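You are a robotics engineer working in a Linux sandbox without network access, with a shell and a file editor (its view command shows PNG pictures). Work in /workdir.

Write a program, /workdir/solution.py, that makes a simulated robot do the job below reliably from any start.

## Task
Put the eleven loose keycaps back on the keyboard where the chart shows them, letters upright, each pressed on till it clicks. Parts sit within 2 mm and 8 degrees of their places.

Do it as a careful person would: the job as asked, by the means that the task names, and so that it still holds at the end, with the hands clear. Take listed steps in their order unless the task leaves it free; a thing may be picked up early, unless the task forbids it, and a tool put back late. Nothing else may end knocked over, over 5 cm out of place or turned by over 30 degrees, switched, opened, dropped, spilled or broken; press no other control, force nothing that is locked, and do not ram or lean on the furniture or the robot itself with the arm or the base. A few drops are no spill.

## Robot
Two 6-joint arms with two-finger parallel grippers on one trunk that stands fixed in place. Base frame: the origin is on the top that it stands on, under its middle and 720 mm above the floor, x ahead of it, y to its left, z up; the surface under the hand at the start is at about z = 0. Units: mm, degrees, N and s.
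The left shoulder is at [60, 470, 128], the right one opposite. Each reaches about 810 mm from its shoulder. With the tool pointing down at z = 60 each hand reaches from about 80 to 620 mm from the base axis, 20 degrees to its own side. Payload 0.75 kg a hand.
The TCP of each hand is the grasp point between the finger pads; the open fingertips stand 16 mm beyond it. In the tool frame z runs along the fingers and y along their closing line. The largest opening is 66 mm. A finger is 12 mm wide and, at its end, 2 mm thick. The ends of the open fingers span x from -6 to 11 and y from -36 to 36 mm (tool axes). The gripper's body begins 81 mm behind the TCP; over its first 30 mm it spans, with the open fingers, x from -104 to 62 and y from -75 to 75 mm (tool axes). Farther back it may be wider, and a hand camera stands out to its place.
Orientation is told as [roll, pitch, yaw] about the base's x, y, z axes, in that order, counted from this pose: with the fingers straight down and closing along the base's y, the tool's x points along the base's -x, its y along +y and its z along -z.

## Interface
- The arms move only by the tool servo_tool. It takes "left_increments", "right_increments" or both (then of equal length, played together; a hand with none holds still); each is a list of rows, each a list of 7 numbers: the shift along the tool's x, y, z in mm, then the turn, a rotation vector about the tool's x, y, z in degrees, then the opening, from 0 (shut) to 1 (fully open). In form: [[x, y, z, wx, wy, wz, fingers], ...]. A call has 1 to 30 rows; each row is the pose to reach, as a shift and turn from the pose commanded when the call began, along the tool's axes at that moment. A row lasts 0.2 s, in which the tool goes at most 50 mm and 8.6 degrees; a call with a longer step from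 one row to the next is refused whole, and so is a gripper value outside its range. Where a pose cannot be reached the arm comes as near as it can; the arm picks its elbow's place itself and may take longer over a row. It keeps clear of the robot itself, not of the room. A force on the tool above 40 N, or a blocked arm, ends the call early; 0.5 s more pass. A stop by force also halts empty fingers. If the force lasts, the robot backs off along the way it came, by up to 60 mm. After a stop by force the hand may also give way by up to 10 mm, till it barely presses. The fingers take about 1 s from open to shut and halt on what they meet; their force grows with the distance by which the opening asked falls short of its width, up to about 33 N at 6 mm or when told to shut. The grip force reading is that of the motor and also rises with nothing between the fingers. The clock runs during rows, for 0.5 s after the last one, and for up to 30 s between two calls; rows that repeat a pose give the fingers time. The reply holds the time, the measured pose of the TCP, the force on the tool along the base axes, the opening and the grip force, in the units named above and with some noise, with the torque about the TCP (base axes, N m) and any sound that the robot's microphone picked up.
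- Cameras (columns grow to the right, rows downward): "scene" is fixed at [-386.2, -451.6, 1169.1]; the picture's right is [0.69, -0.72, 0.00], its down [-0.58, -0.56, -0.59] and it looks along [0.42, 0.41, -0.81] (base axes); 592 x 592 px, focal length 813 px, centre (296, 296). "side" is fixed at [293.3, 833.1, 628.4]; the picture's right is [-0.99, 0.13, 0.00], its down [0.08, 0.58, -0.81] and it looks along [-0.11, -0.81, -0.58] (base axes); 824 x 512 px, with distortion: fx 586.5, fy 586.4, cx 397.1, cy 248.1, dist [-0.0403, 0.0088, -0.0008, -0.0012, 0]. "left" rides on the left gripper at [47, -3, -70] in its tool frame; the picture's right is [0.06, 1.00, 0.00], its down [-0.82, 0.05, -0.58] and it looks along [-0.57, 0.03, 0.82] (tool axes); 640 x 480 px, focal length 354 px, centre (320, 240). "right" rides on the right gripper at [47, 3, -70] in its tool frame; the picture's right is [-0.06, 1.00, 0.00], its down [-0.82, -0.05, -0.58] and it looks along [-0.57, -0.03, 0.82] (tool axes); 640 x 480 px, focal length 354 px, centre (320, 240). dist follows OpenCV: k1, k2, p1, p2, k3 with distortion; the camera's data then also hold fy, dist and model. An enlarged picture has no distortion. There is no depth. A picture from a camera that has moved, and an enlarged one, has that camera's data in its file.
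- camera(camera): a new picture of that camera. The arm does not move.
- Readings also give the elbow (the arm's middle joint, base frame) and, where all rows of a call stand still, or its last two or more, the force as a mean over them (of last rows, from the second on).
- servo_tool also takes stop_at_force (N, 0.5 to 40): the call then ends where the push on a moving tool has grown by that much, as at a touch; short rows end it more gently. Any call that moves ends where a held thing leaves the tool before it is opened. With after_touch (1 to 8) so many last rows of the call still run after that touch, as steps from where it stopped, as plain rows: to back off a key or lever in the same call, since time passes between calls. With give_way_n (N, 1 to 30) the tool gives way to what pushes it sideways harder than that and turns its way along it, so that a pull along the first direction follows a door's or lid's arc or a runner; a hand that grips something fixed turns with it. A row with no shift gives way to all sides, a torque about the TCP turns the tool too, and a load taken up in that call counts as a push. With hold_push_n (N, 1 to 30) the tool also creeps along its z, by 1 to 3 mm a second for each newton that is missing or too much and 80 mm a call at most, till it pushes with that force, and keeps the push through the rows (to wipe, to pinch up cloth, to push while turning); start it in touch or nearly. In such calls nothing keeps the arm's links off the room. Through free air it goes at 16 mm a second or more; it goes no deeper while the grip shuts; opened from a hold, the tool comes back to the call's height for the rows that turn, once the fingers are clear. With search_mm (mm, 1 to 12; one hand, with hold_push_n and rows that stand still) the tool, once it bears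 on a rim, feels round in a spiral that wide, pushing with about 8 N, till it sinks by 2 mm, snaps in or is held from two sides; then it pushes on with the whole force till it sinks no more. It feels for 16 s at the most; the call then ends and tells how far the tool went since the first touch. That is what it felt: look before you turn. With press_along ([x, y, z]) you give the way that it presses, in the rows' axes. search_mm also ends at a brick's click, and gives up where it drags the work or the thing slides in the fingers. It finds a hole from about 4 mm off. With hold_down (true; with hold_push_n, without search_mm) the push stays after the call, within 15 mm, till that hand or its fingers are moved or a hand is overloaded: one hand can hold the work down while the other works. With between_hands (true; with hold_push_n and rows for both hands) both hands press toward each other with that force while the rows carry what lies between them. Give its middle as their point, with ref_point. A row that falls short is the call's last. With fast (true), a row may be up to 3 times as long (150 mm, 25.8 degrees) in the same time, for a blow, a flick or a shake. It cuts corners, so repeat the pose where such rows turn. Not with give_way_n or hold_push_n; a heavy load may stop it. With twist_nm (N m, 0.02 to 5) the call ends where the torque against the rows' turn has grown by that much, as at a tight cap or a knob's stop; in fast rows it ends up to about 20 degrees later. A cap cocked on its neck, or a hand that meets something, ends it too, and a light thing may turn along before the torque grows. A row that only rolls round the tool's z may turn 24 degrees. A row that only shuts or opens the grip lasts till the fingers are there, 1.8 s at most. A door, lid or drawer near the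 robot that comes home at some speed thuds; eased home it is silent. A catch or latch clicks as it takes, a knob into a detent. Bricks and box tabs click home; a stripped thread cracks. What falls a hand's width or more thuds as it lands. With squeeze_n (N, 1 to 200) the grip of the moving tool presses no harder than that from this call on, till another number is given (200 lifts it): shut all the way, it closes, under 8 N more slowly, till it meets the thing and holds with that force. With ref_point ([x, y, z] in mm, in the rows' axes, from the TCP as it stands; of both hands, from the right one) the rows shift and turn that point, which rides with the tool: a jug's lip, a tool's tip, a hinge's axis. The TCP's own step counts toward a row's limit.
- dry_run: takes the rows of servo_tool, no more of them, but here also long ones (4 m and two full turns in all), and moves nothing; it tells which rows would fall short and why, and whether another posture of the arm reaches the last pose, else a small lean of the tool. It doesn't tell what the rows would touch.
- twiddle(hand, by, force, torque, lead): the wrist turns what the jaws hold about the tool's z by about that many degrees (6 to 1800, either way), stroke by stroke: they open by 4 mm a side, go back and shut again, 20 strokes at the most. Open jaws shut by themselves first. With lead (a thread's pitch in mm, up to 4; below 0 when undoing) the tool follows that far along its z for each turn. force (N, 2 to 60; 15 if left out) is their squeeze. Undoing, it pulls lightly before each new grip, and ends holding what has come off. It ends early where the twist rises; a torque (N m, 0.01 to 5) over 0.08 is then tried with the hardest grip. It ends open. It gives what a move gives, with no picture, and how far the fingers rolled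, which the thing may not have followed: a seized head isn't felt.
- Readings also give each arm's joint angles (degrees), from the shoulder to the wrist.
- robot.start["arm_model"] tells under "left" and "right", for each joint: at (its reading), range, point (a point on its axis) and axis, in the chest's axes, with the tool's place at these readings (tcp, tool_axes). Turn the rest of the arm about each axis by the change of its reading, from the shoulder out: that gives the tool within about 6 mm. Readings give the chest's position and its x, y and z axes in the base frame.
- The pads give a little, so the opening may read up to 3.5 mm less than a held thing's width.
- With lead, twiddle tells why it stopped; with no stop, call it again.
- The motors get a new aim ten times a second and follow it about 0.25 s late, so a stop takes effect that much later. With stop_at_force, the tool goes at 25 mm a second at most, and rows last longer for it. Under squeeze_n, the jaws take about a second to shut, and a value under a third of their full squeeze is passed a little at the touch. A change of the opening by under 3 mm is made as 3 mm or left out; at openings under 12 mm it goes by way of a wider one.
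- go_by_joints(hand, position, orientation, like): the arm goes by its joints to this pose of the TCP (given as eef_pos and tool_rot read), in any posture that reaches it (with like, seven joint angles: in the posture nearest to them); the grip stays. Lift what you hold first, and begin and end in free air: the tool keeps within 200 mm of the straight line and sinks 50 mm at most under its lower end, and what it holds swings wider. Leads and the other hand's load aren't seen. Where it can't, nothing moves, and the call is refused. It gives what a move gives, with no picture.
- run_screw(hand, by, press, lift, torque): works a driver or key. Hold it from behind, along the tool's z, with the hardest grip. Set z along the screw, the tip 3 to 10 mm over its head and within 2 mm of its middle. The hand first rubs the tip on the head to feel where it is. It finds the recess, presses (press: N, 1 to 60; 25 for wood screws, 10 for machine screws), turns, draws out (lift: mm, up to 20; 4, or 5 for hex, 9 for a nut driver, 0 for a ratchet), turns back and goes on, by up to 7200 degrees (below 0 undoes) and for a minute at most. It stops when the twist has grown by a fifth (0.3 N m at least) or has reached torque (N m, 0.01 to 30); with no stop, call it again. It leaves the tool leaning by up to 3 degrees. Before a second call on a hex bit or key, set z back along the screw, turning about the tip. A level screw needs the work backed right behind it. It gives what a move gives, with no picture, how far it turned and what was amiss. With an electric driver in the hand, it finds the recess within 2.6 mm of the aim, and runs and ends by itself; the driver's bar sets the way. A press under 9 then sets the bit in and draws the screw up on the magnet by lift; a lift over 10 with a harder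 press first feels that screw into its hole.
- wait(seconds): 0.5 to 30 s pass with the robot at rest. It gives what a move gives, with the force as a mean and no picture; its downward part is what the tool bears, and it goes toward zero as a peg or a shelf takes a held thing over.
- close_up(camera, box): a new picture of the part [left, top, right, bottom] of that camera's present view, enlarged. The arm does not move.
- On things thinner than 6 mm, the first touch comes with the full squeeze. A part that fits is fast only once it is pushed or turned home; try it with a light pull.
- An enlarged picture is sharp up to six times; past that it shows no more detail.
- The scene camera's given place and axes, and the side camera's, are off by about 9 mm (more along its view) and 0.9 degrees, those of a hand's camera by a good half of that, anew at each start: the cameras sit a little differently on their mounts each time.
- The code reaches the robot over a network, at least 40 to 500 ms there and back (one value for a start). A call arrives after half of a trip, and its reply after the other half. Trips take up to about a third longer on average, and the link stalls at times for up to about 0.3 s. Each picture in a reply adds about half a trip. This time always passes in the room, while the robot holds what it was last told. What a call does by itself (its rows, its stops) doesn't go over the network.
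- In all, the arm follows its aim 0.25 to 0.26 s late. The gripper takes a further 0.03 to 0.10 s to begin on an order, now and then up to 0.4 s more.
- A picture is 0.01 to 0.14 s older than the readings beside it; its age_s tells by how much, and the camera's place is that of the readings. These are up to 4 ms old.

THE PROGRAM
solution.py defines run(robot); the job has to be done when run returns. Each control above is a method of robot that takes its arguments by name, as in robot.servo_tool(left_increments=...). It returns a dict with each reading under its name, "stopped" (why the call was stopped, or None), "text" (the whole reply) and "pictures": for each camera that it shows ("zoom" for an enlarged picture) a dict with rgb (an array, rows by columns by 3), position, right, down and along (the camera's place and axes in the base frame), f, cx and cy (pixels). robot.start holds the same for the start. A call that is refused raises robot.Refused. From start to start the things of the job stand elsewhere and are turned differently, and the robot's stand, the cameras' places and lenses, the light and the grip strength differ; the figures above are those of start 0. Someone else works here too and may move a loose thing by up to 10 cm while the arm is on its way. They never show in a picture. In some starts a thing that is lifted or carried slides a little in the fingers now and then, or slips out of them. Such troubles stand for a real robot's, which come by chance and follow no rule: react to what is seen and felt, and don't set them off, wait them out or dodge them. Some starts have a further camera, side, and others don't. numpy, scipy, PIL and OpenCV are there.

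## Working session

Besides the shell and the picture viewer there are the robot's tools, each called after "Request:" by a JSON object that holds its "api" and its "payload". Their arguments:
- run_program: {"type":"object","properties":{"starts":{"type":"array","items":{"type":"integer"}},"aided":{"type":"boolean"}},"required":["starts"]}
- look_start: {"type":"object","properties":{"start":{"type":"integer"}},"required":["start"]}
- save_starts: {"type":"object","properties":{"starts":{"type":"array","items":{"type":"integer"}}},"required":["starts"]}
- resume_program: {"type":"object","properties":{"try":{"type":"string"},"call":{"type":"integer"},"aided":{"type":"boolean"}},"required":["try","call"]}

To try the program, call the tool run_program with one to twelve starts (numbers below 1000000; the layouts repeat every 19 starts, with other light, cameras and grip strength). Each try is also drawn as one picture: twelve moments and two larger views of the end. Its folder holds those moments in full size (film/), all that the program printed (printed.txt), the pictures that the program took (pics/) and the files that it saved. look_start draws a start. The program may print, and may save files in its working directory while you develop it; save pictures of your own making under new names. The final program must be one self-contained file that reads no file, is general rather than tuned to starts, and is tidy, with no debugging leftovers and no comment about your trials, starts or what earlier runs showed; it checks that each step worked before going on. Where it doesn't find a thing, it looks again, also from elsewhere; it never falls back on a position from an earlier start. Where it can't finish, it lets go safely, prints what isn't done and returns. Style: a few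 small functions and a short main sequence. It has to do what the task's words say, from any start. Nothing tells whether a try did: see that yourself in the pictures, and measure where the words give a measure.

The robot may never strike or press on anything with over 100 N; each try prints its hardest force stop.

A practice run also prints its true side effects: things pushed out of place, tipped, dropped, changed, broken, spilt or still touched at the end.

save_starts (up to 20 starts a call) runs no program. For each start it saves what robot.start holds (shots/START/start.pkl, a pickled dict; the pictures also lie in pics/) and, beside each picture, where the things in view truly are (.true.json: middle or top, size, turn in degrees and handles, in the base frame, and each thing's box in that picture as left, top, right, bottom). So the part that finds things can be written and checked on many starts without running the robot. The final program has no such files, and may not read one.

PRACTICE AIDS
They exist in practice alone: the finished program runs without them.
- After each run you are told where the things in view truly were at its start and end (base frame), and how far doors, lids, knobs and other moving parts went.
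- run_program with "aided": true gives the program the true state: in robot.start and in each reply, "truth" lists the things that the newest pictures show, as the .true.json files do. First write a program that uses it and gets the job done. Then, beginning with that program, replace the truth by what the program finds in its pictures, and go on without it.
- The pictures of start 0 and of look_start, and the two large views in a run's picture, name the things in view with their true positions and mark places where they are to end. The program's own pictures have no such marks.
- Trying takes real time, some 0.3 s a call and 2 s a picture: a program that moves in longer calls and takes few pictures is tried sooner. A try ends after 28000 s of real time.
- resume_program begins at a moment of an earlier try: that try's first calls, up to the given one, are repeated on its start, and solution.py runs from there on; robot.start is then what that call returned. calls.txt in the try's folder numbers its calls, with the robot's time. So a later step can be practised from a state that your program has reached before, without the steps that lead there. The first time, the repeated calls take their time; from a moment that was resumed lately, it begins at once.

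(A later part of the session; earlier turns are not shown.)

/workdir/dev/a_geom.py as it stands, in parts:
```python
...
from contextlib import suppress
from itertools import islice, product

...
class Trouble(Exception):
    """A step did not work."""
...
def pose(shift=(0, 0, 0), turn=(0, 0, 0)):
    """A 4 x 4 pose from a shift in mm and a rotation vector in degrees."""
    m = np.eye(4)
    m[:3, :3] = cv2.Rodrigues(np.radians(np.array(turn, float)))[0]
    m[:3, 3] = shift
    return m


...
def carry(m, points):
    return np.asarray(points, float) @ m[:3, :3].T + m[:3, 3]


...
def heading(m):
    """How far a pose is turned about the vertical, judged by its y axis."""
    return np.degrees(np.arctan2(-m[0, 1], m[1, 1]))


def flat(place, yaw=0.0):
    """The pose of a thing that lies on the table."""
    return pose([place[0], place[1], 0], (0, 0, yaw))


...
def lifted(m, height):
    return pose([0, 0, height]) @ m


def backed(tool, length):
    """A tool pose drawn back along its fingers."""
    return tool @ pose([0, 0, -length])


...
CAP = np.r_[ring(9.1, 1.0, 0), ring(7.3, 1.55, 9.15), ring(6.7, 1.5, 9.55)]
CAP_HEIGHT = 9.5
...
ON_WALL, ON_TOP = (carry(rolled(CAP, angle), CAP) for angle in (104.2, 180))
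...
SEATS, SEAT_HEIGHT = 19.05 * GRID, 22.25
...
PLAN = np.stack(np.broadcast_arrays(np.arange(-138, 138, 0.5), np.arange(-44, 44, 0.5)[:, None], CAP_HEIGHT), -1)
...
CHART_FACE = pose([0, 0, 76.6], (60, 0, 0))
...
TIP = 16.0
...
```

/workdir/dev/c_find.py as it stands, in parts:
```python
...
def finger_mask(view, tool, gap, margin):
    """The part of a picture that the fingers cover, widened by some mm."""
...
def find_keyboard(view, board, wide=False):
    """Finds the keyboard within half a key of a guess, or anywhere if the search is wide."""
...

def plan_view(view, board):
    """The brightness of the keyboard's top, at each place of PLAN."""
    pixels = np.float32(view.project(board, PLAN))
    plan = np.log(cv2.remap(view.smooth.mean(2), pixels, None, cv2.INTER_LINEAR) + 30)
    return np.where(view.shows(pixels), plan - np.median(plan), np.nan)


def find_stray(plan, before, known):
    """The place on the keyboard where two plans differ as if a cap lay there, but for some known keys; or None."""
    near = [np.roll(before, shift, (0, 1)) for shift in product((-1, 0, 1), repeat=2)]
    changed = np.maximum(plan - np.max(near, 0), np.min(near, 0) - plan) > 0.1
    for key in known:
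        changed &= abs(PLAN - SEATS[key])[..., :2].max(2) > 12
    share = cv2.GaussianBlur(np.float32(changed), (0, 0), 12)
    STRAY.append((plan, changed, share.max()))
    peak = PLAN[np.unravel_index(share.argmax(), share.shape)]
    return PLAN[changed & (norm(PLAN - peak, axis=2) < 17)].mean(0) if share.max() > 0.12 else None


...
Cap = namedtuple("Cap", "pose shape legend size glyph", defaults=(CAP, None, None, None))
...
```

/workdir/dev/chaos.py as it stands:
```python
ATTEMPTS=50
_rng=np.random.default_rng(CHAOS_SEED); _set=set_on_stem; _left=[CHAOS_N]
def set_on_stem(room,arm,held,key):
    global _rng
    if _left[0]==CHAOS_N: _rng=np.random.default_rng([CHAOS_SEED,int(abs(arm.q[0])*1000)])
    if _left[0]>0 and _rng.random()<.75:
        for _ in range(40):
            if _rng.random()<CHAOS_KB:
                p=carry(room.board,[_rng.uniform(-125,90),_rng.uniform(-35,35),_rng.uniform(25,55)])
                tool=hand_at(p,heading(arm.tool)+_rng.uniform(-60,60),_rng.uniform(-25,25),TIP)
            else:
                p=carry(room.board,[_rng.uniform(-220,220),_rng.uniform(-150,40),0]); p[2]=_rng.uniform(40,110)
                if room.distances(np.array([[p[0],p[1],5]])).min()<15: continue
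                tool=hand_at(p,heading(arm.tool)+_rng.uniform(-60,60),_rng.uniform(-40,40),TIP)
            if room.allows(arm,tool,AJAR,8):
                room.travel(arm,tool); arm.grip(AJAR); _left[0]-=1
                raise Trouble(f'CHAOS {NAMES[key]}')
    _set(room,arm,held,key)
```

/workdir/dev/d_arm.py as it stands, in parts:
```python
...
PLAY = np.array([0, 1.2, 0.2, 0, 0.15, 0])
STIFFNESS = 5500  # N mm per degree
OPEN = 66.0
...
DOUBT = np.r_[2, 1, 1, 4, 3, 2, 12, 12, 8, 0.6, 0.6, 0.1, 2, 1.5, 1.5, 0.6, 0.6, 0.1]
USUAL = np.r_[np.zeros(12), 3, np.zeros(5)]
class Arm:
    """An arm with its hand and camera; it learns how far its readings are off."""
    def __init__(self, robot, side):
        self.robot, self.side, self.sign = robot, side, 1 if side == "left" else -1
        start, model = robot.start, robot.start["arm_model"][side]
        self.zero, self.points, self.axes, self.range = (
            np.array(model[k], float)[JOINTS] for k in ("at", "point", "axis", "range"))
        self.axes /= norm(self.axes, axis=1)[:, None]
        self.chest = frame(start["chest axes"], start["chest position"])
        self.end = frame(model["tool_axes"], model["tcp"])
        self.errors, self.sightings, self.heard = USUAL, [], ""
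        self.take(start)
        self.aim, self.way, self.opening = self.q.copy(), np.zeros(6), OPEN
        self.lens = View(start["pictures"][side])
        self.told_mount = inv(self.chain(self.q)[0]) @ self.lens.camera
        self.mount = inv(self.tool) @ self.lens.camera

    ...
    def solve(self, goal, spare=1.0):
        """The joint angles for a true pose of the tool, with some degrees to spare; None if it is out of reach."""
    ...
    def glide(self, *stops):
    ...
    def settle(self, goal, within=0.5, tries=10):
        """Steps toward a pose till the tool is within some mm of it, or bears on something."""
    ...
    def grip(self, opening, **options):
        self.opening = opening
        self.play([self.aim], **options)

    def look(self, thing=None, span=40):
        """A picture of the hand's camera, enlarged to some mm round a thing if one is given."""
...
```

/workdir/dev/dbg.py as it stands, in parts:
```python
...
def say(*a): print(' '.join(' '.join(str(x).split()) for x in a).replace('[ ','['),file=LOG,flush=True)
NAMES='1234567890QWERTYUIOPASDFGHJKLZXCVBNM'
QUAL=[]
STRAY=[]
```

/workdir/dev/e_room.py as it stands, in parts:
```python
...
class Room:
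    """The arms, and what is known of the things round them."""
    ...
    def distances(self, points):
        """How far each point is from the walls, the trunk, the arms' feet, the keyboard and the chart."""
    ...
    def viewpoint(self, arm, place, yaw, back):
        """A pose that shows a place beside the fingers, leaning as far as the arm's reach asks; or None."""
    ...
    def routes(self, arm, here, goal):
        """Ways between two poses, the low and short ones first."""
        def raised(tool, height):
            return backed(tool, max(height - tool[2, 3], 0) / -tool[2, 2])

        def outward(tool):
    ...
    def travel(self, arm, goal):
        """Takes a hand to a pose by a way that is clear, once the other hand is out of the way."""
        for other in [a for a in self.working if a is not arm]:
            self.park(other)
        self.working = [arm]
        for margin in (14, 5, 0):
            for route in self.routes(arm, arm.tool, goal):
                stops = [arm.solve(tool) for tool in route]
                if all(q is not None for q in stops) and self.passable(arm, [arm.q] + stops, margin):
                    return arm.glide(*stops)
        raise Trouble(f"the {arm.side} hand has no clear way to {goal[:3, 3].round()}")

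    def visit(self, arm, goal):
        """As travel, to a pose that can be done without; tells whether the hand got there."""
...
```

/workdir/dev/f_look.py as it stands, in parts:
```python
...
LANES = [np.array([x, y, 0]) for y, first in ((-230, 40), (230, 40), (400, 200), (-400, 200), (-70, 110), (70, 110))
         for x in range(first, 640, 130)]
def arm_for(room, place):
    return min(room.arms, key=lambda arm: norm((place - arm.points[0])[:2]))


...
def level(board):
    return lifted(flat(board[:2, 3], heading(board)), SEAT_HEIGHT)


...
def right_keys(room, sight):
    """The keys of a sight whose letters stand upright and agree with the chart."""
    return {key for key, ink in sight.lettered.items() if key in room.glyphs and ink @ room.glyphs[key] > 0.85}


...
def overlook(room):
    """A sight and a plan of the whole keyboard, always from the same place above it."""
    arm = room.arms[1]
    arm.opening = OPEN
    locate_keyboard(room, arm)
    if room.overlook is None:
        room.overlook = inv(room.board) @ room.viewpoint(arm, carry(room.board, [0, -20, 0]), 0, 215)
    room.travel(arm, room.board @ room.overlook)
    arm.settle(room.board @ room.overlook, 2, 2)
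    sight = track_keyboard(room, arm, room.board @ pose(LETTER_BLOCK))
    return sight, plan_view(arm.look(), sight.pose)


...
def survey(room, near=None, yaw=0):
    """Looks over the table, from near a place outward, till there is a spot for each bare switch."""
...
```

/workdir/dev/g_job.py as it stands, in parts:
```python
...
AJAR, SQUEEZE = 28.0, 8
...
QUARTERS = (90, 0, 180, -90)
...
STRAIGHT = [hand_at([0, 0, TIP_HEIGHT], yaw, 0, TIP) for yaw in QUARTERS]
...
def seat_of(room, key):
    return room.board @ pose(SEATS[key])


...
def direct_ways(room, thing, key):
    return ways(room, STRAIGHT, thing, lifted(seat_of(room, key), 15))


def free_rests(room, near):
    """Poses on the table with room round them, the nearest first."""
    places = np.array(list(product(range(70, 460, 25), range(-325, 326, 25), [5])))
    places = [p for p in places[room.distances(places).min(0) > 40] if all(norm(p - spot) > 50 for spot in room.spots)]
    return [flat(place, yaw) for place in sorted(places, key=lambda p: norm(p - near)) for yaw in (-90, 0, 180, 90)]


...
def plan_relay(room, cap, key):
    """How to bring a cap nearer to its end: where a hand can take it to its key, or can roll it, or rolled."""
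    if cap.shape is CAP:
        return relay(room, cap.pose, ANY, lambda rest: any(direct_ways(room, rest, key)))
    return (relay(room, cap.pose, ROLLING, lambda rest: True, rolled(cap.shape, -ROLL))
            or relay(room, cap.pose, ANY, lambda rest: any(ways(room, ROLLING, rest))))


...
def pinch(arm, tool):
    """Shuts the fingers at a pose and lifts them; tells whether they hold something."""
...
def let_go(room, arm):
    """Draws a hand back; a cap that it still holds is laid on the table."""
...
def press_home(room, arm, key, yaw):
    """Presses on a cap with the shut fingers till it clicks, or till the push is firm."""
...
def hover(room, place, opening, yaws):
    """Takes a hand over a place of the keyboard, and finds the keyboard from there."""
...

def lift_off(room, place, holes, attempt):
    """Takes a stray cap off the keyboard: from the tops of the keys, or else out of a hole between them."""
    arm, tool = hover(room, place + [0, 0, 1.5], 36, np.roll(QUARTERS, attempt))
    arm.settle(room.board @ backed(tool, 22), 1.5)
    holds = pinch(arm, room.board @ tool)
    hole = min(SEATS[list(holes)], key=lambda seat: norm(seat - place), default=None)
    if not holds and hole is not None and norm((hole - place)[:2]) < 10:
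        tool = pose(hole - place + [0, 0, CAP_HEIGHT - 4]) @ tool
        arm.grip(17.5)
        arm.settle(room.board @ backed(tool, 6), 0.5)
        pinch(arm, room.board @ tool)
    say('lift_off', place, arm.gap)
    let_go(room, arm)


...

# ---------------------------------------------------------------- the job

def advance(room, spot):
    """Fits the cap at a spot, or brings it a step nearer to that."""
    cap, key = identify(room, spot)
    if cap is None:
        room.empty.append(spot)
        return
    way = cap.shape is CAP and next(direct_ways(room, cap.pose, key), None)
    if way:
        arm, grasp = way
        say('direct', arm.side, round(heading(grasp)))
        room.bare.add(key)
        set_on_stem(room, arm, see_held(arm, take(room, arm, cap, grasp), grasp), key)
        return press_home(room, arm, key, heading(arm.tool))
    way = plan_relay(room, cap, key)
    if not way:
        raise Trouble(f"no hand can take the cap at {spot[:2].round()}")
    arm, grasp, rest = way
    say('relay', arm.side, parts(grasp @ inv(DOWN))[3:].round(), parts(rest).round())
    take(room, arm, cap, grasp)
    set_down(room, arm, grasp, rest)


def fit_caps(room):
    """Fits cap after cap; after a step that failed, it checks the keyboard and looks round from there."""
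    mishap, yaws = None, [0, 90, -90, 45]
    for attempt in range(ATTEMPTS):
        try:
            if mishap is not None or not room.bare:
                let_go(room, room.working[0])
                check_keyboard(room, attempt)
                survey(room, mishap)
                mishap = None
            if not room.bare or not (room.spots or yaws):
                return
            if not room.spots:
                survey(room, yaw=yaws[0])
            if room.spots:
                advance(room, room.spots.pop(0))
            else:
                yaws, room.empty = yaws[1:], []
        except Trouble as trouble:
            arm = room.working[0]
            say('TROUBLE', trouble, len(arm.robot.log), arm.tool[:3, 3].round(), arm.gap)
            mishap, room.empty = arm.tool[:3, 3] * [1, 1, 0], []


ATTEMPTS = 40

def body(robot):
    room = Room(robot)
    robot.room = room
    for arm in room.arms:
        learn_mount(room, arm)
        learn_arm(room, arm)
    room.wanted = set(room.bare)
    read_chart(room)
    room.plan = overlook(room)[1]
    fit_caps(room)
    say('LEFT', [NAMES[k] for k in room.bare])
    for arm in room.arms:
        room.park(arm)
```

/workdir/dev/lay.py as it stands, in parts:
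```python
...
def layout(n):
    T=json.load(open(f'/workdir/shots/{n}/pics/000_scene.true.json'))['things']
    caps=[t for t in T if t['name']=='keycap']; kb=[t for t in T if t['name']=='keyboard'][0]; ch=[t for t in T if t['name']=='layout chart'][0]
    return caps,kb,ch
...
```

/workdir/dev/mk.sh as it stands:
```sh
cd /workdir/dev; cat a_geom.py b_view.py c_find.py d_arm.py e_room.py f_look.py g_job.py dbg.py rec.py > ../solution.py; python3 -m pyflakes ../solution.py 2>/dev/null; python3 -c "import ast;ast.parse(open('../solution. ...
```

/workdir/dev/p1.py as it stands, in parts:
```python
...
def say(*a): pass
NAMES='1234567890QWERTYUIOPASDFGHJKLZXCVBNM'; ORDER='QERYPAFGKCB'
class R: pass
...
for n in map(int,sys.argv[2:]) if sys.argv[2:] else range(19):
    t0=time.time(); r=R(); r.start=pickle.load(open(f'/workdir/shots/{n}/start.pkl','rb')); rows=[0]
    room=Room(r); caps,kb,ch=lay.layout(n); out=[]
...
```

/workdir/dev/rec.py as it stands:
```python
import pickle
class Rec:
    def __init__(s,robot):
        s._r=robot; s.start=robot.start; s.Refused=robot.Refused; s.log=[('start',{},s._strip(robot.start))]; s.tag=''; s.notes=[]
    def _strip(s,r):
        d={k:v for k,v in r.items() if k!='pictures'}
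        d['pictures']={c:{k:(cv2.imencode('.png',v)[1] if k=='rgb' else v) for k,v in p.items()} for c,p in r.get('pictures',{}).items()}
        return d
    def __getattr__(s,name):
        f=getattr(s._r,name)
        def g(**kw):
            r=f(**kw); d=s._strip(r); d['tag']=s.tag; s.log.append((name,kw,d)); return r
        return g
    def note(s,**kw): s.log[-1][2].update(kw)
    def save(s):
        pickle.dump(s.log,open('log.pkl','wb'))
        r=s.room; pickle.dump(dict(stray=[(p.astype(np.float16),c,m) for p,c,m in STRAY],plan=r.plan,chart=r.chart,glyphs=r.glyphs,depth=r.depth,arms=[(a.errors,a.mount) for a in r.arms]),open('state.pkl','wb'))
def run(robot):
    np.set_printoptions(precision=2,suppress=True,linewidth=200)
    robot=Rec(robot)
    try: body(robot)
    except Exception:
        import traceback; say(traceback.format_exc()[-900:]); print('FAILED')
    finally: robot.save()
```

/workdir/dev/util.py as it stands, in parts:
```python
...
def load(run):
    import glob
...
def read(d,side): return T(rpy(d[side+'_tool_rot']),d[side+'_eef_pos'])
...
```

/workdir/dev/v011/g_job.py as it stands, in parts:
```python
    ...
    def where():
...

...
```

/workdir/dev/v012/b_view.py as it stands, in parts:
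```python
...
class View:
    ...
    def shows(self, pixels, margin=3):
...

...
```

View /tmp/a.png

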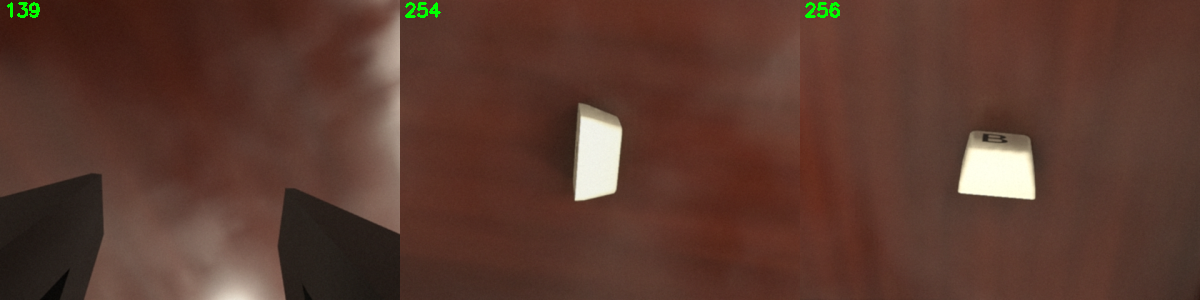

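```bash
cd /workdir/dev; python3 - <<'E'
def sub(f,a,b):
    s=open(f).read(); assert s.count(a)==1,(f,a,s.count(a)); open(f,'w').write(s.replace(a,b))
sub('d_arm.py','''        self.axes /= norm''','''        self.range[4, 0] = LEAST_BEND
        self.axes /= norm''')
sub('d_arm.py','''STIFFNESS = 5500''','''LEAST_BEND = 20  # of the wrist; near straight, two of its joints turn about the same axis
STIFFNESS = 5500''')
sub('e_room.py','''        def raised(tool, height):
            return backed(tool, max(height - tool[2, 3], 0) / -tool[2, 2])
''','''        def raised(tool, height):
            return backed(tool, max(height - tool[2, 3], 0) / max(-tool[2, 2], 0.5))
''')
sub('e_room.py','''                stops = [arm.solve(tool) for tool in route]
''','''                stops = [arm.solve(tool) for tool in route if not np.allclose(tool, arm.tool)]
''')
sub('c_find.py','''def plan_view(view, board):
    """The brightness of the keyboard's top, at each place of PLAN."""''','''def plan_view(view, board, hidden):
    """The brightness of the keyboard's top, at each place of PLAN that shows."""''')
sub('c_find.py','np.where(view.shows(pixels), plan','np.where(cv2.remap(1 - hidden, pixels, None, cv2.INTER_NEAREST), plan')
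sub('c_find.py','product((-1, 0, 1), repeat=2)','product(range(-2, 3), repeat=2)')
sub('f_look.py','[0, -20, 0]), 0, 215)','[0, -14, 0]), 0, 240)')
sub('f_look.py','''    return sight, plan_view(arm.look(), sight.pose)''','''    view = arm.look(room.board, 280)
    whole = find_keyboard(view, room.board) or sight
    return sight, plan_view(view, whole.pose, finger_mask(view, arm.tool, arm.gap, 1.5))''')
s=open('g_job.py').read()
a=s.index('def lift_off'); b=s.index('# ---------------------------------------------------------------- the job')
s=s[:a]+'''def lift_off(room, place, holes):
    """Takes a stray cap off the keyboard: from the tops of the keys, or else out of a hole between them."""
    yaws, height = next(PINCHES)
    arm, tool = hover(room, place + [0, 0, height], 36, yaws)
    arm.settle(room.board @ backed(tool, 22), 1.5)
    holds = pinch(arm, room.board @ tool)
    hole = min(SEATS[list(holes)], key=lambda seat: norm(seat - place), default=None)
    if not holds and hole is not None and norm((hole - place)[:2]) < 10:
        tool[:3, 3] = hole + [0, 0, TIP + CAP_HEIGHT - 2.5]
        arm.grip(17.5)
        arm.settle(room.board @ backed(tool, 6), 0.5)
        pinch(arm, room.board @ tool)
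    say('lift_off', place, arm.gap)
    let_go(room, arm)


PINCHES = cycle((np.roll(QUARTERS, i), height) for height in (2.5, 1.0) for i in range(3))


def check_keyboard(room):
    """Looks over the keyboard, presses on caps that have yet to click, and takes a stray cap off it."""
    for _ in range(3):
        sight, plan = overlook(room)
        right = right_keys(room, sight) & room.wanted
        room.bare |= sight.bare & room.wanted
        stray = find_stray(plan, room.plan, right)
        say('check', ''.join(NAMES[k] for k in right), '?', ''.join(NAMES[k] for k in room.wanted - right - sight.bare), stray, round(STRAY[-1][2], 2), len(STRAY) - 1, len(room.arms[0].robot.log))
        if stray is None or len(room.spots) >= len(room.bare - right):
            break
        lift_off(room, stray, room.wanted - right - sight.bare)
        if len(room.spots) >= len(room.bare - right):
            break
    for key in right & room.bare:
        arm, tool = hover(room, SEATS[key] + [0, 0, CAP_HEIGHT], AJAR, QUARTERS)
        press_home(room, arm, key, heading(room.board @ tool))


'''+s[b:]
a=s.index('def fit_caps'); b=s.index('ATTEMPTS = 40')
s=s[:a]+'''def fit_caps(room):
    """Fits cap after cap; after a step that failed, it checks the keyboard and looks round from there."""
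    mishap, yaws = None, [0, 90, -90, 45]
    for _ in range(ATTEMPTS):
        try:
            if mishap is not None or not (room.spots and room.bare):
                let_go(room, room.working[0])
                check_keyboard(room)
                survey(room, mishap, yaws[0])
            if not room.spots and mishap is None:
                yaws, room.empty = yaws[1:], []
            if not room.bare or not yaws:
                return
            mishap = None
            if room.spots:
                advance(room, room.spots.pop(0))
        except Trouble as trouble:
            arm = room.working[0]
            say('TROUBLE', trouble, len(arm.robot.log), arm.tool[:3, 3].round(), arm.gap)
            mishap, room.empty = arm.tool[:3, 3] * [1, 1, 0], []


'''+s[b:]
s=s.replace('''    room.plan = overlook(room)[1]
''','''    room.plan = overlook(room)[1]
    survey(room)
''').replace('''        raise Trouble(f"no hand can take the cap at {spot[:2].round()}")
''','''        say('TROUBLE no way', spot[:2].round())
        return room.spots.append(spot)
''').replace('min(0) > 40] if all(norm(p - spot) > 50','min(0) > 35] if all(norm(p - spot) > 40')
open('g_job.py','w').write(s)
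E
sed -i 's/^from itertools import islice/from itertools import cycle, islice/' a_geom.py
cat > p4.py <<'E'
"""Offline test of the planner: each layout's caps, and caps tipped at random places."""
import util,pickle,sys,time,lay
for f in ('a_geom','b_view','c_find','d_arm','e_room','f_look','g_job'): exec(open(f+'.py').read())
def say(*a): pass
NAMES='1234567890QWERTYUIOPASDFGHJKLZXCVBNM'; ORDER='QERYPAFGKCB'
class R: pass
rng=np.random.default_rng(int(sys.argv[1])); mode=sys.argv[2]
def play(self,path,**o): self.q=self.aim=path[-1]
Arm.play=play
def job(room,cap,key):
    txt=''
    for step in range(7):
        a=arm_for(room,cap.pose[:3,3]); a.opening=OPEN
        if sum(room.visit(a,room.viewpoint(a,cap.pose[:3,3]*[1,1,0]+[0,0,5],yaw*a.sign,110)) for yaw in (90,0))<2: txt+='v'
        def take(a,g):
            a.opening=AJAR; room.travel(a,backed(cap.pose@g,35)); a.opening=0; a.glide(a.solve(lifted(cap.pose@g,12)))
        way=cap.shape is CAP and next(direct_ways(room,cap.pose,key),None)
        if way:
            a,g=way; take(a,g); room.travel(a,lifted(seat_of(room,key),30)@g); return txt
        way=plan_relay(room,cap,key)
        if not way: raise Trouble('no way '+txt)
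        a,g,rest=way; take(a,g); room.travel(a,backed(rest@g,25)); roll=rest[2,2]<.9
        txt+='R' if roll else 'm' if any(np.allclose(g,s) for s in STRAIGHT) else 'l'
        cap=Cap(flat(rest[:2,3],heading(rest)),(CAP if cap.shape is ON_WALL else ON_WALL) if roll else cap.shape)
    raise Trouble('endless '+txt)
for n in map(int,sys.argv[3:]):
    t0=time.time(); r=R(); r.start=pickle.load(open(f'/workdir/shots/{n}/start.pkl','rb')); r.log=[]
    room=Room(r); caps,kb,ch=lay.layout(n); out=[]; slow=0
    for a in room.arms: a.errors=USUAL+rng.normal(size=18)*DOUBT*np.r_[np.full(6,.8),np.full(12,.3)]
    room.board=level(flat(kb['centre'],-90))
    room.chart=flat(carry(flat(ch['centre'],ch['yaw']),[0,-22,0]),ch['yaw'])@CHART_FACE; room.depth=kb['centre'][0]+375
    C=[flat(c['centre'],c['yaw']) for c in caps]
    if mode=='all':
        a=room.arms[1]; t=room.viewpoint(a,carry(room.board,[0,-14,0]),0,240); out.append(f'over {room.visit(a,t)} {t[2,2]:.2f}')
        out.append('lanes missed %d'%sum(not room.visit(a,room.viewpoint(a,p,0,260)) for p in LANES if room.distances(p[None]).min()>-30 for a in [arm_for(room,p)]))
    for i in range(11 if mode=='all' else 6):
        room.spots=[d[:3,3]+[0,0,5] for d in C[i+1:]]; key=NAMES.index(ORDER[i])
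        if mode=='all': cap=Cap(C[i])
        else:
            while True:
                p=np.r_[rng.uniform(40,520),rng.uniform(-380,380),5] if i%2 else carry(room.board,[rng.uniform(-190,190),rng.uniform(-95,95),0])*[1,1,0]+[0,0,5]
                if room.distances(p[None]).min()>12 and all(norm(p-s)>25 for s in room.spots): break
            cap=Cap(flat(p,rng.uniform(-180,180)),[ON_WALL,ON_WALL,ON_TOP][i%3])
        t=time.time()
        try: out.append(job(room,cap,key) or '.')
        except Trouble as e: out.append(f'[{cap.pose[:2,3].round()} d{room.distances(cap.pose[None,:3,3]).min():.0f}/{room.distances(cap.pose[None,:3,3]).argmin()} {e}]')
        slow=max(slow,time.time()-t)
    print(n,f'{time.time()-t0:.0f}s max {slow:.0f}s',*out,flush=True)
E
(timeout 500 python3 p4.py 1 all $(seq 0 18) > /tmp/p1a.txt 2>&1 &) ; timeout 500 python3 p4.py 1 tip $(seq 0 18) > /tmp/p1b.txt 2>&1; sleep 5; cat /tmp/p1a.txt /tmp/p1b.txt | cut -c1-250
```

```text
0 10s max 1s over True -0.94 lanes missed 0 m . . m . . m . . m m
1 9s max 1s over True -0.94 lanes missed 0 . . . m . . m . . m v
Traceback (most recent call last):
  File "/workdir/dev/p4.py", line 38, in <module>
    if mode=='all': cap=Cap(C[i])
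                            ~^^^
IndexError: list index out of range
0 24s max 8s lR R lRmR lR mR RmR
1 78s max 19s lR mR mRmR lR lR RmR
2 35s max 11s R mR mRmR mR mR mRmR
3 75s max 20s mRvl mvR mvRmvR Rvl lvR RvlRvl
4 65s max 25s mvRv lvRv RvmvRv [[ 495. -114.] d49/6 no way v] lvRv vlvRvmvRvmv
5 25s max 9s mR R mRmR vmR [[ 373. -121.] d13/5 no way ] lRmR
6 49s max 15s R [[141. 374.] d24/3 no way ] mRvmRvl mRvl lRvl mRvmRvl
7 50s max 12s mRvl mRvl mRvmRvl [[364. -60.] d18/5 no way ] lRvl mRvmRvl
8 60s max 19s Rvl vRvl [[171.  33.] d17/5 no way ] vmRvl lRvl lRvlRvl
9 11s max 3s R R RmR mR mR RmR
```

```bash
cd /workdir/dev; ls; wc -l a_geom.py b_view.py c_find.py d_arm.py e_room.py f_look.py g_job.py dbg.py rec.py chaos.py; cat mk.sh mkc.sh; cat a_geom.py b_view.py
```

```text
a_geom.py
b_view.py
base.py
c1.py
c2.py
c_find.py
chaos.py
core0.py
d_arm.py
dbg.py
e1.py
e_room.py
f1.py
f2.py
f_look.py
g_job.py
gr.py
gr2.py
h1.py
h2.py
hist.py
j1.py
j2.py
j3.py
j4.py
j5.py
k1.py
kb1.py
kb2.py
kb3.py
lay.py
leg.py
lg.py
m1.py
mk.sh
mkc.sh
mont.py
old
p1.py
p2.py
p3.py
p4.py
plot.py
rec.py
replay.py
show.py
st.py
t1.py
t10.py
t11.py
t2.py
t20.py
t21.py
t22.py
t23.py
t24.py
t3.py
t4.py
t5.py
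t6.py
t7.py
t8.py
t9.py
tipped.pkl
tr.sh
util.py
v011
v012
v1.py
vis0.py
vis1.py
w1.py
w2.py
w3.py
w4.py
x1.py
x2.py
x3.py
x4.py
x5.py
x5a.py
x5b.py
  108 a_geom.py
  153 b_view.py
  247 c_find.py
  169 d_arm.py
  125 e_room.py
  141 f_look.py
  301 g_job.py
    5 dbg.py
   24 rec.py
   18 chaos.py
 1291 total
cd /workdir/dev; cat a_geom.py b_view.py c_find.py d_arm.py e_room.py f_look.py g_job.py dbg.py rec.py > ../solution.py; python3 -m pyflakes ../solution.py 2>/dev/null; python3 -c "import ast;ast.parse(open('../solution.py').read())"
# mkc.sh SEED N KB : build with deliberate drops, for practice only
cd /workdir/dev; sh mk.sh; echo "CHAOS_SEED,CHAOS_N,CHAOS_KB=$1,$2,$3" >> ../solution.py; cat chaos.py >> ../solution.py
from collections import namedtuple
from contextlib import suppress
from itertools import cycle, islice, product

import cv2
import numpy as np
from numpy.linalg import inv, norm
from scipy.ndimage import map_coordinates
from scipy.optimize import least_squares
from scipy.spatial.transform import Rotation


class Trouble(Exception):
    """A step did not work."""


# ---------------------------------------------------------------- poses

def pose(shift=(0, 0, 0), turn=(0, 0, 0)):
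    """A 4 x 4 pose from a shift in mm and a rotation vector in degrees."""
    m = np.eye(4)
    m[:3, :3] = cv2.Rodrigues(np.radians(np.array(turn, float)))[0]
    m[:3, 3] = shift
    return m


def parts(m):
    """The shift and the rotation vector of a pose, as six numbers."""
    return np.r_[m[:3, 3], Rotation.from_matrix(m[:3, :3]).as_rotvec(degrees=True)]


def frame(axes, origin):
    return pose(origin, Rotation.from_matrix(np.transpose(axes)).as_rotvec(degrees=True))


def carry(m, points):
    return np.asarray(points, float) @ m[:3, :3].T + m[:3, 3]


def nudged(m, change):
    return m @ pose(change[:3], change[3:6])


def heading(m):
    """How far a pose is turned about the vertical, judged by its y axis."""
    return np.degrees(np.arctan2(-m[0, 1], m[1, 1]))


def flat(place, yaw=0.0):
    """The pose of a thing that lies on the table."""
    return pose([place[0], place[1], 0], (0, 0, yaw))


DOWN = pose(turn=(0, 180, 0))
WORLD = np.eye(4)


def hand_at(place, yaw=0.0, lean=0.0, back=0.0):
    """A tool pose that points at a place from some way back, down or leaning about the closing line."""
    return backed(pose(place, (0, 0, yaw)) @ pose(turn=(0, -lean, 0)) @ DOWN, back)


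def lifted(m, height):
    return pose([0, 0, height]) @ m


def backed(tool, length):
    """A tool pose drawn back along its fingers."""
    return tool @ pose([0, 0, -length])


# ---------------------------------------------------------------- shapes

def ring(half, radius, z):
    """The outline of a square with round corners."""
    angle = np.radians(np.add.outer([0, 90, 180, 270], np.linspace(0, 90, 4))).ravel()
    corner = np.repeat([[1, 1], [-1, 1], [-1, -1], [1, -1]], 4, axis=0) * (half - radius)
    return np.c_[corner + radius * np.c_[np.cos(angle), np.sin(angle)], np.full(16, z)]


def rolled(shape, angle):
    """The pose that turns a shape about y and lays it on the origin."""
    points = carry(pose(turn=(0, angle, 0)), shape)
    low, high = points.min(0), points.max(0)
    return pose([-(low[0] + high[0]) / 2, 0, -low[2]], (0, angle, 0))


# A cap's frame is in the middle of its rim, with y toward the top of its letter.
CAP = np.r_[ring(9.1, 1.0, 0), ring(7.3, 1.55, 9.15), ring(6.7, 1.5, 9.55)]
CAP_HEIGHT = 9.5
LEGEND = np.array([-1.34, 1.39, CAP_HEIGHT])
# A cap that has tipped lies on a wall, with its top toward x, or on its top.
ON_WALL, ON_TOP = (carry(rolled(CAP, angle), CAP) for angle in (104.2, 180))

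# The places of the digit and letter keys, in key widths from the middle of the keyboard.
GRID = np.array([[first + i - 7.5, 2 - row, 0] for row, (first, count)
                 in enumerate([(1.5, 10), (2, 10), (2.25, 9), (2.75, 7)]) for i in range(count)])
# The keyboard's frame is level with the rims of its caps; the chart's frame is on its face.
SEATS, SEAT_HEIGHT = 19.05 * GRID, 22.25
SLIDER = np.array([0, 0, -0.25])
PLAN = np.stack(np.broadcast_arrays(np.arange(-138, 138, 0.5), np.arange(-44, 44, 0.5)[:, None], CAP_HEIGHT), -1)
CELLS = GRID * [26.8, 29.1, 0]
CHART_FACE = pose([0, 0, 76.6], (60, 0, 0))

# The outline of a finger as the hand's camera sees it, in the tool frame with the jaws shut.
TIP = 16.0
FINGER = np.array([[14.1, 24.8, -34], [5.03, 1.44, TIP], [5.03, -0.12, TIP],
                   [-5.03, -0.12, TIP], [-22.5, 4.7, -34]])


# ---------------------------------------------------------------- pictures

class View:
    """A picture and the pose of its camera."""

    def __init__(self, picture, camera=None):
        self.rgb = picture["rgb"].astype(np.float32)
        self.grey = self.rgb.mean(2)
        self.size = np.array(self.grey.shape[::-1])
        self.f, self.centre = picture["f"], np.array([picture["cx"], picture["cy"]]) - 0.5
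        told = frame([picture[k] for k in ("right", "down", "along")], picture["position"])
        self.camera = told if camera is None else camera
        self.smooth = cv2.GaussianBlur(self.rgb, (0, 0), 0.8)
        self.slopes = np.gradient(cv2.GaussianBlur(np.log(self.grey + 20), (0, 0), 1.5), axis=(1, 0))

    def project(self, thing, points):
        p = carry(inv(self.camera) @ thing, points)
        return p[..., :2] / np.maximum(p[..., 2:], 1) * self.f + self.centre

    def onto(self, thing, pixels, z):
        """Where pixels lie on the plane at height z of a thing's frame."""
        camera = inv(thing) @ self.camera
        slopes = (np.reshape(pixels, (-1, 2)) - self.centre) / self.f
        rays = np.c_[slopes, np.ones(len(slopes))] @ camera[:3, :3].T
        return camera[:3, 3] + rays * ((z - camera[2, 3]) / np.minimum(rays[:, 2], -1e-3))[:, None]

    def scale(self, thing):
        """Pixels per mm at a thing."""
        return self.f / max((inv(self.camera) @ thing)[2, 3], 30)

    def shows(self, pixels, margin=3):
        return ((pixels >= margin) & (pixels < self.size - 1 - margin)).all(-1)

    def slide(self, thing, point, pixels, nearer=0.0):
        """The thing moved so that its point shows some pixels farther on and lies nearer."""
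        p = carry(inv(self.camera) @ thing, point)
        goal = np.r_[p[:2] / p[2] + np.asarray(pixels) / self.f, 1] * (p[2] - nearer)
        return pose(self.camera[:3, :3] @ (goal - p)) @ thing


def legends(view, stroke, faintest=0.22):
    """The hulls, in pixels, of the dark marks that lie wholly on a light ground."""
    size = int(stroke) | 1
    grey = cv2.GaussianBlur(view.grey, (0, 0), 0.6)
    ground = cv2.morphologyEx(grey, cv2.MORPH_CLOSE, np.ones((size, size)))
    ink = 1 - grey / np.maximum(ground, 1)
    marks = (ink > faintest) & (ground > 0.15 * ground.max())
    count, labels, stats, _ = cv2.connectedComponentsWithStats(np.uint8(marks))
    found = []
    for i in range(1, count):
        x, y, w, h, area = stats[i]
        if area < 8 or max(w, h) > 6 * size or not view.shows(np.array([[x, y], [x + w, y + h]])).all():
            continue
        box = np.s_[y - 3:y + h + 3, x - 3:x + w + 3]
        near = cv2.dilate(np.uint8(labels[box] == i), np.ones((3, 3)))
        rim = grey[box][cv2.dilate(near, np.ones((3, 3))) > near]
        if rim.min() > 0.5 * np.median(rim):
            fine = cv2.resize(ink[box] * near, None, fx=5, fy=5, interpolation=cv2.INTER_CUBIC)
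            hull = cv2.convexHull(cv2.findNonZero(np.uint8(fine > 0.45 * fine.max())))[:, 0]
            found.append((hull - 2) / 5 + (x - 3, y - 3))
    return found


def mark_boxes(view, hulls, thing, z, least, most):
    """The middles and sizes of those marks on a plane of a thing that are of a given size."""
    if not hulls:
        return np.zeros((0, 3)), np.zeros((0, 3))
    points, firsts = view.onto(thing, np.concatenate(hulls), z), np.cumsum([0] + [len(h) for h in hulls[:-1]])
    low, high = np.minimum.reduceat(points, firsts), np.maximum.reduceat(points, firsts)
    fit = ((high - low).max(1) > least) & ((high - low).max(1) < most)
    return (low + high)[fit] / 2, (high - low)[fit]


def glyph(view, thing, middle, size):
    """The ink of a letter, upright and at one size, as a unit vector."""
    steps = np.linspace(-0.7, 0.7, 96) * size.max()
    x, y = view.project(thing, middle + np.stack([*np.meshgrid(steps, -steps), np.zeros((96, 96))], -1)).T
    grey = map_coordinates(view.grey, [y.T, x.T], order=1, mode="nearest")
    ink = 1 - grey / np.maximum(cv2.morphologyEx(grey, cv2.MORPH_CLOSE, np.ones((31, 31))), 1)
    ink = cv2.GaussianBlur(ink, (0, 0), 2.5)[2::4, 2::4]
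    return (ink - ink.mean()).ravel() / (norm(ink - ink.mean()) + 1e-9)


def strew(corners, step):
    """Points along a line of 3-D corners, and the way the line runs at each."""
    legs = np.diff(corners, axis=0)
    ends = np.r_[0, np.cumsum(norm(legs, axis=1))]
    at = np.arange(step / 2, ends[-1], step)
    leg = np.searchsorted(ends, at) - 1
    ways = legs[leg] / norm(legs[leg], axis=1)[:, None]
    return corners[leg] + ways * (at - ends[leg])[:, None], ways


def normals(view, thing, points, ways):
    """The pixels of an outline, and the way across it at each."""
    pixels = view.project(thing, points)
    along = view.project(thing, points + 0.1 * ways) - pixels
    return pixels, along[:, ::-1] * [1, -1] / (norm(along, axis=1)[:, None] + 1e-9)


def find_edges(view, pixels, across, reach):
    """For each pixel, how far across the sharpest change of colour lies, and how sharp it is."""
    steps = np.arange(-reach - 2, reach + 2.01, 0.5)
    x, y = (pixels[:, None] + steps[:, None] * across[:, None]).transpose(2, 0, 1)
    colours = [map_coordinates(view.smooth[..., c], [y, x], order=1, mode="nearest") for c in range(3)]
    change = 2 * norm(np.diff(colours, axis=2), axis=0)
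    middle = steps[1:] - 0.25
    peak = (change * np.exp(-0.5 * (middle / (reach + 1)) ** 2))[:, 4:-4].argmax(1) + 4
    top = change[np.arange(len(peak)), peak]
    weight = np.maximum(change - top[:, None] / 2, 0) * (abs(middle - middle[peak][:, None]) < 3)
    return weight @ middle / (weight.sum(1) + 1e-9), top


def best_shift(view, thing, outline, reach, sign):
    """The shift in pixels that lays an outline best on the picture's edges, and its score."""
    pixels, across = normals(view, thing, *outline)
    pad = int(reach) + 1
    gx, gy = (np.pad(g, pad) for g in view.slopes)
    strength = np.hypot(gx, gy) + 0.025
    score = np.zeros((2 * pad + 1, 2 * pad + 1), np.float32)
    seen = view.shows(pixels, 0)
    for (x, y), (nx, ny) in zip(np.round(pixels[seen]).astype(int), across[seen] * sign):
        box = np.s_[y:y + 2 * pad + 1, x:x + 2 * pad + 1]
        slope = gx[box] * nx + gy[box] * ny
        score += np.maximum(slope, -0.6 * slope) / strength[box]
    y, x = np.unravel_index(score.argmax(), score.shape)
    return np.array([x, y]) - pad, score.max() / len(pixels)


def fit_outline(view, guess, outline, slack, reaches, hidden=None):
    """Moves a thing till its outline lies on the picture's edges; also tells what share of it does."""
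    change, scale = np.zeros(6), view.scale(guess)
    for reach in reaches:
        thing = nudged(guess, change)
        points, ways = outline(thing)
        pixels, across = normals(view, thing, points, ways)
        seen = view.shows(pixels)
        if hidden is not None:
            seen[seen] = hidden[pixels[seen, 1].astype(int), pixels[seen, 0].astype(int)] == 0
        if seen.sum() < 20:
            return guess, 0.0
        points, pixels, across = points[seen], pixels[seen], across[seen]
        offset, strength = find_edges(view, pixels, across, reach)
        moved = [view.project(nudged(guess, change + d), points) - pixels for d in 0.01 * np.eye(6)]
        slopes, step = (100 * np.array(moved) * across).sum(2).T, np.zeros(6)
        for _ in range(5):
            weight = np.minimum(strength / 12, 1) ** 2 / (1 + ((slopes @ step - offset) / max(0.6, reach / 4)) ** 2)
            weighted, prior = slopes.T * weight * 8 / len(points) / (0.04 * scale) ** 2, np.array(slack) ** -2.0
            step = np.linalg.solve(weighted @ slopes + np.diag(prior), weighted @ offset - prior * change)
        change = change + step
    return nudged(guess, change), np.mean((abs(slopes @ step - offset) < max(1.3, 0.15 * scale)) & (strength > 3))
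```

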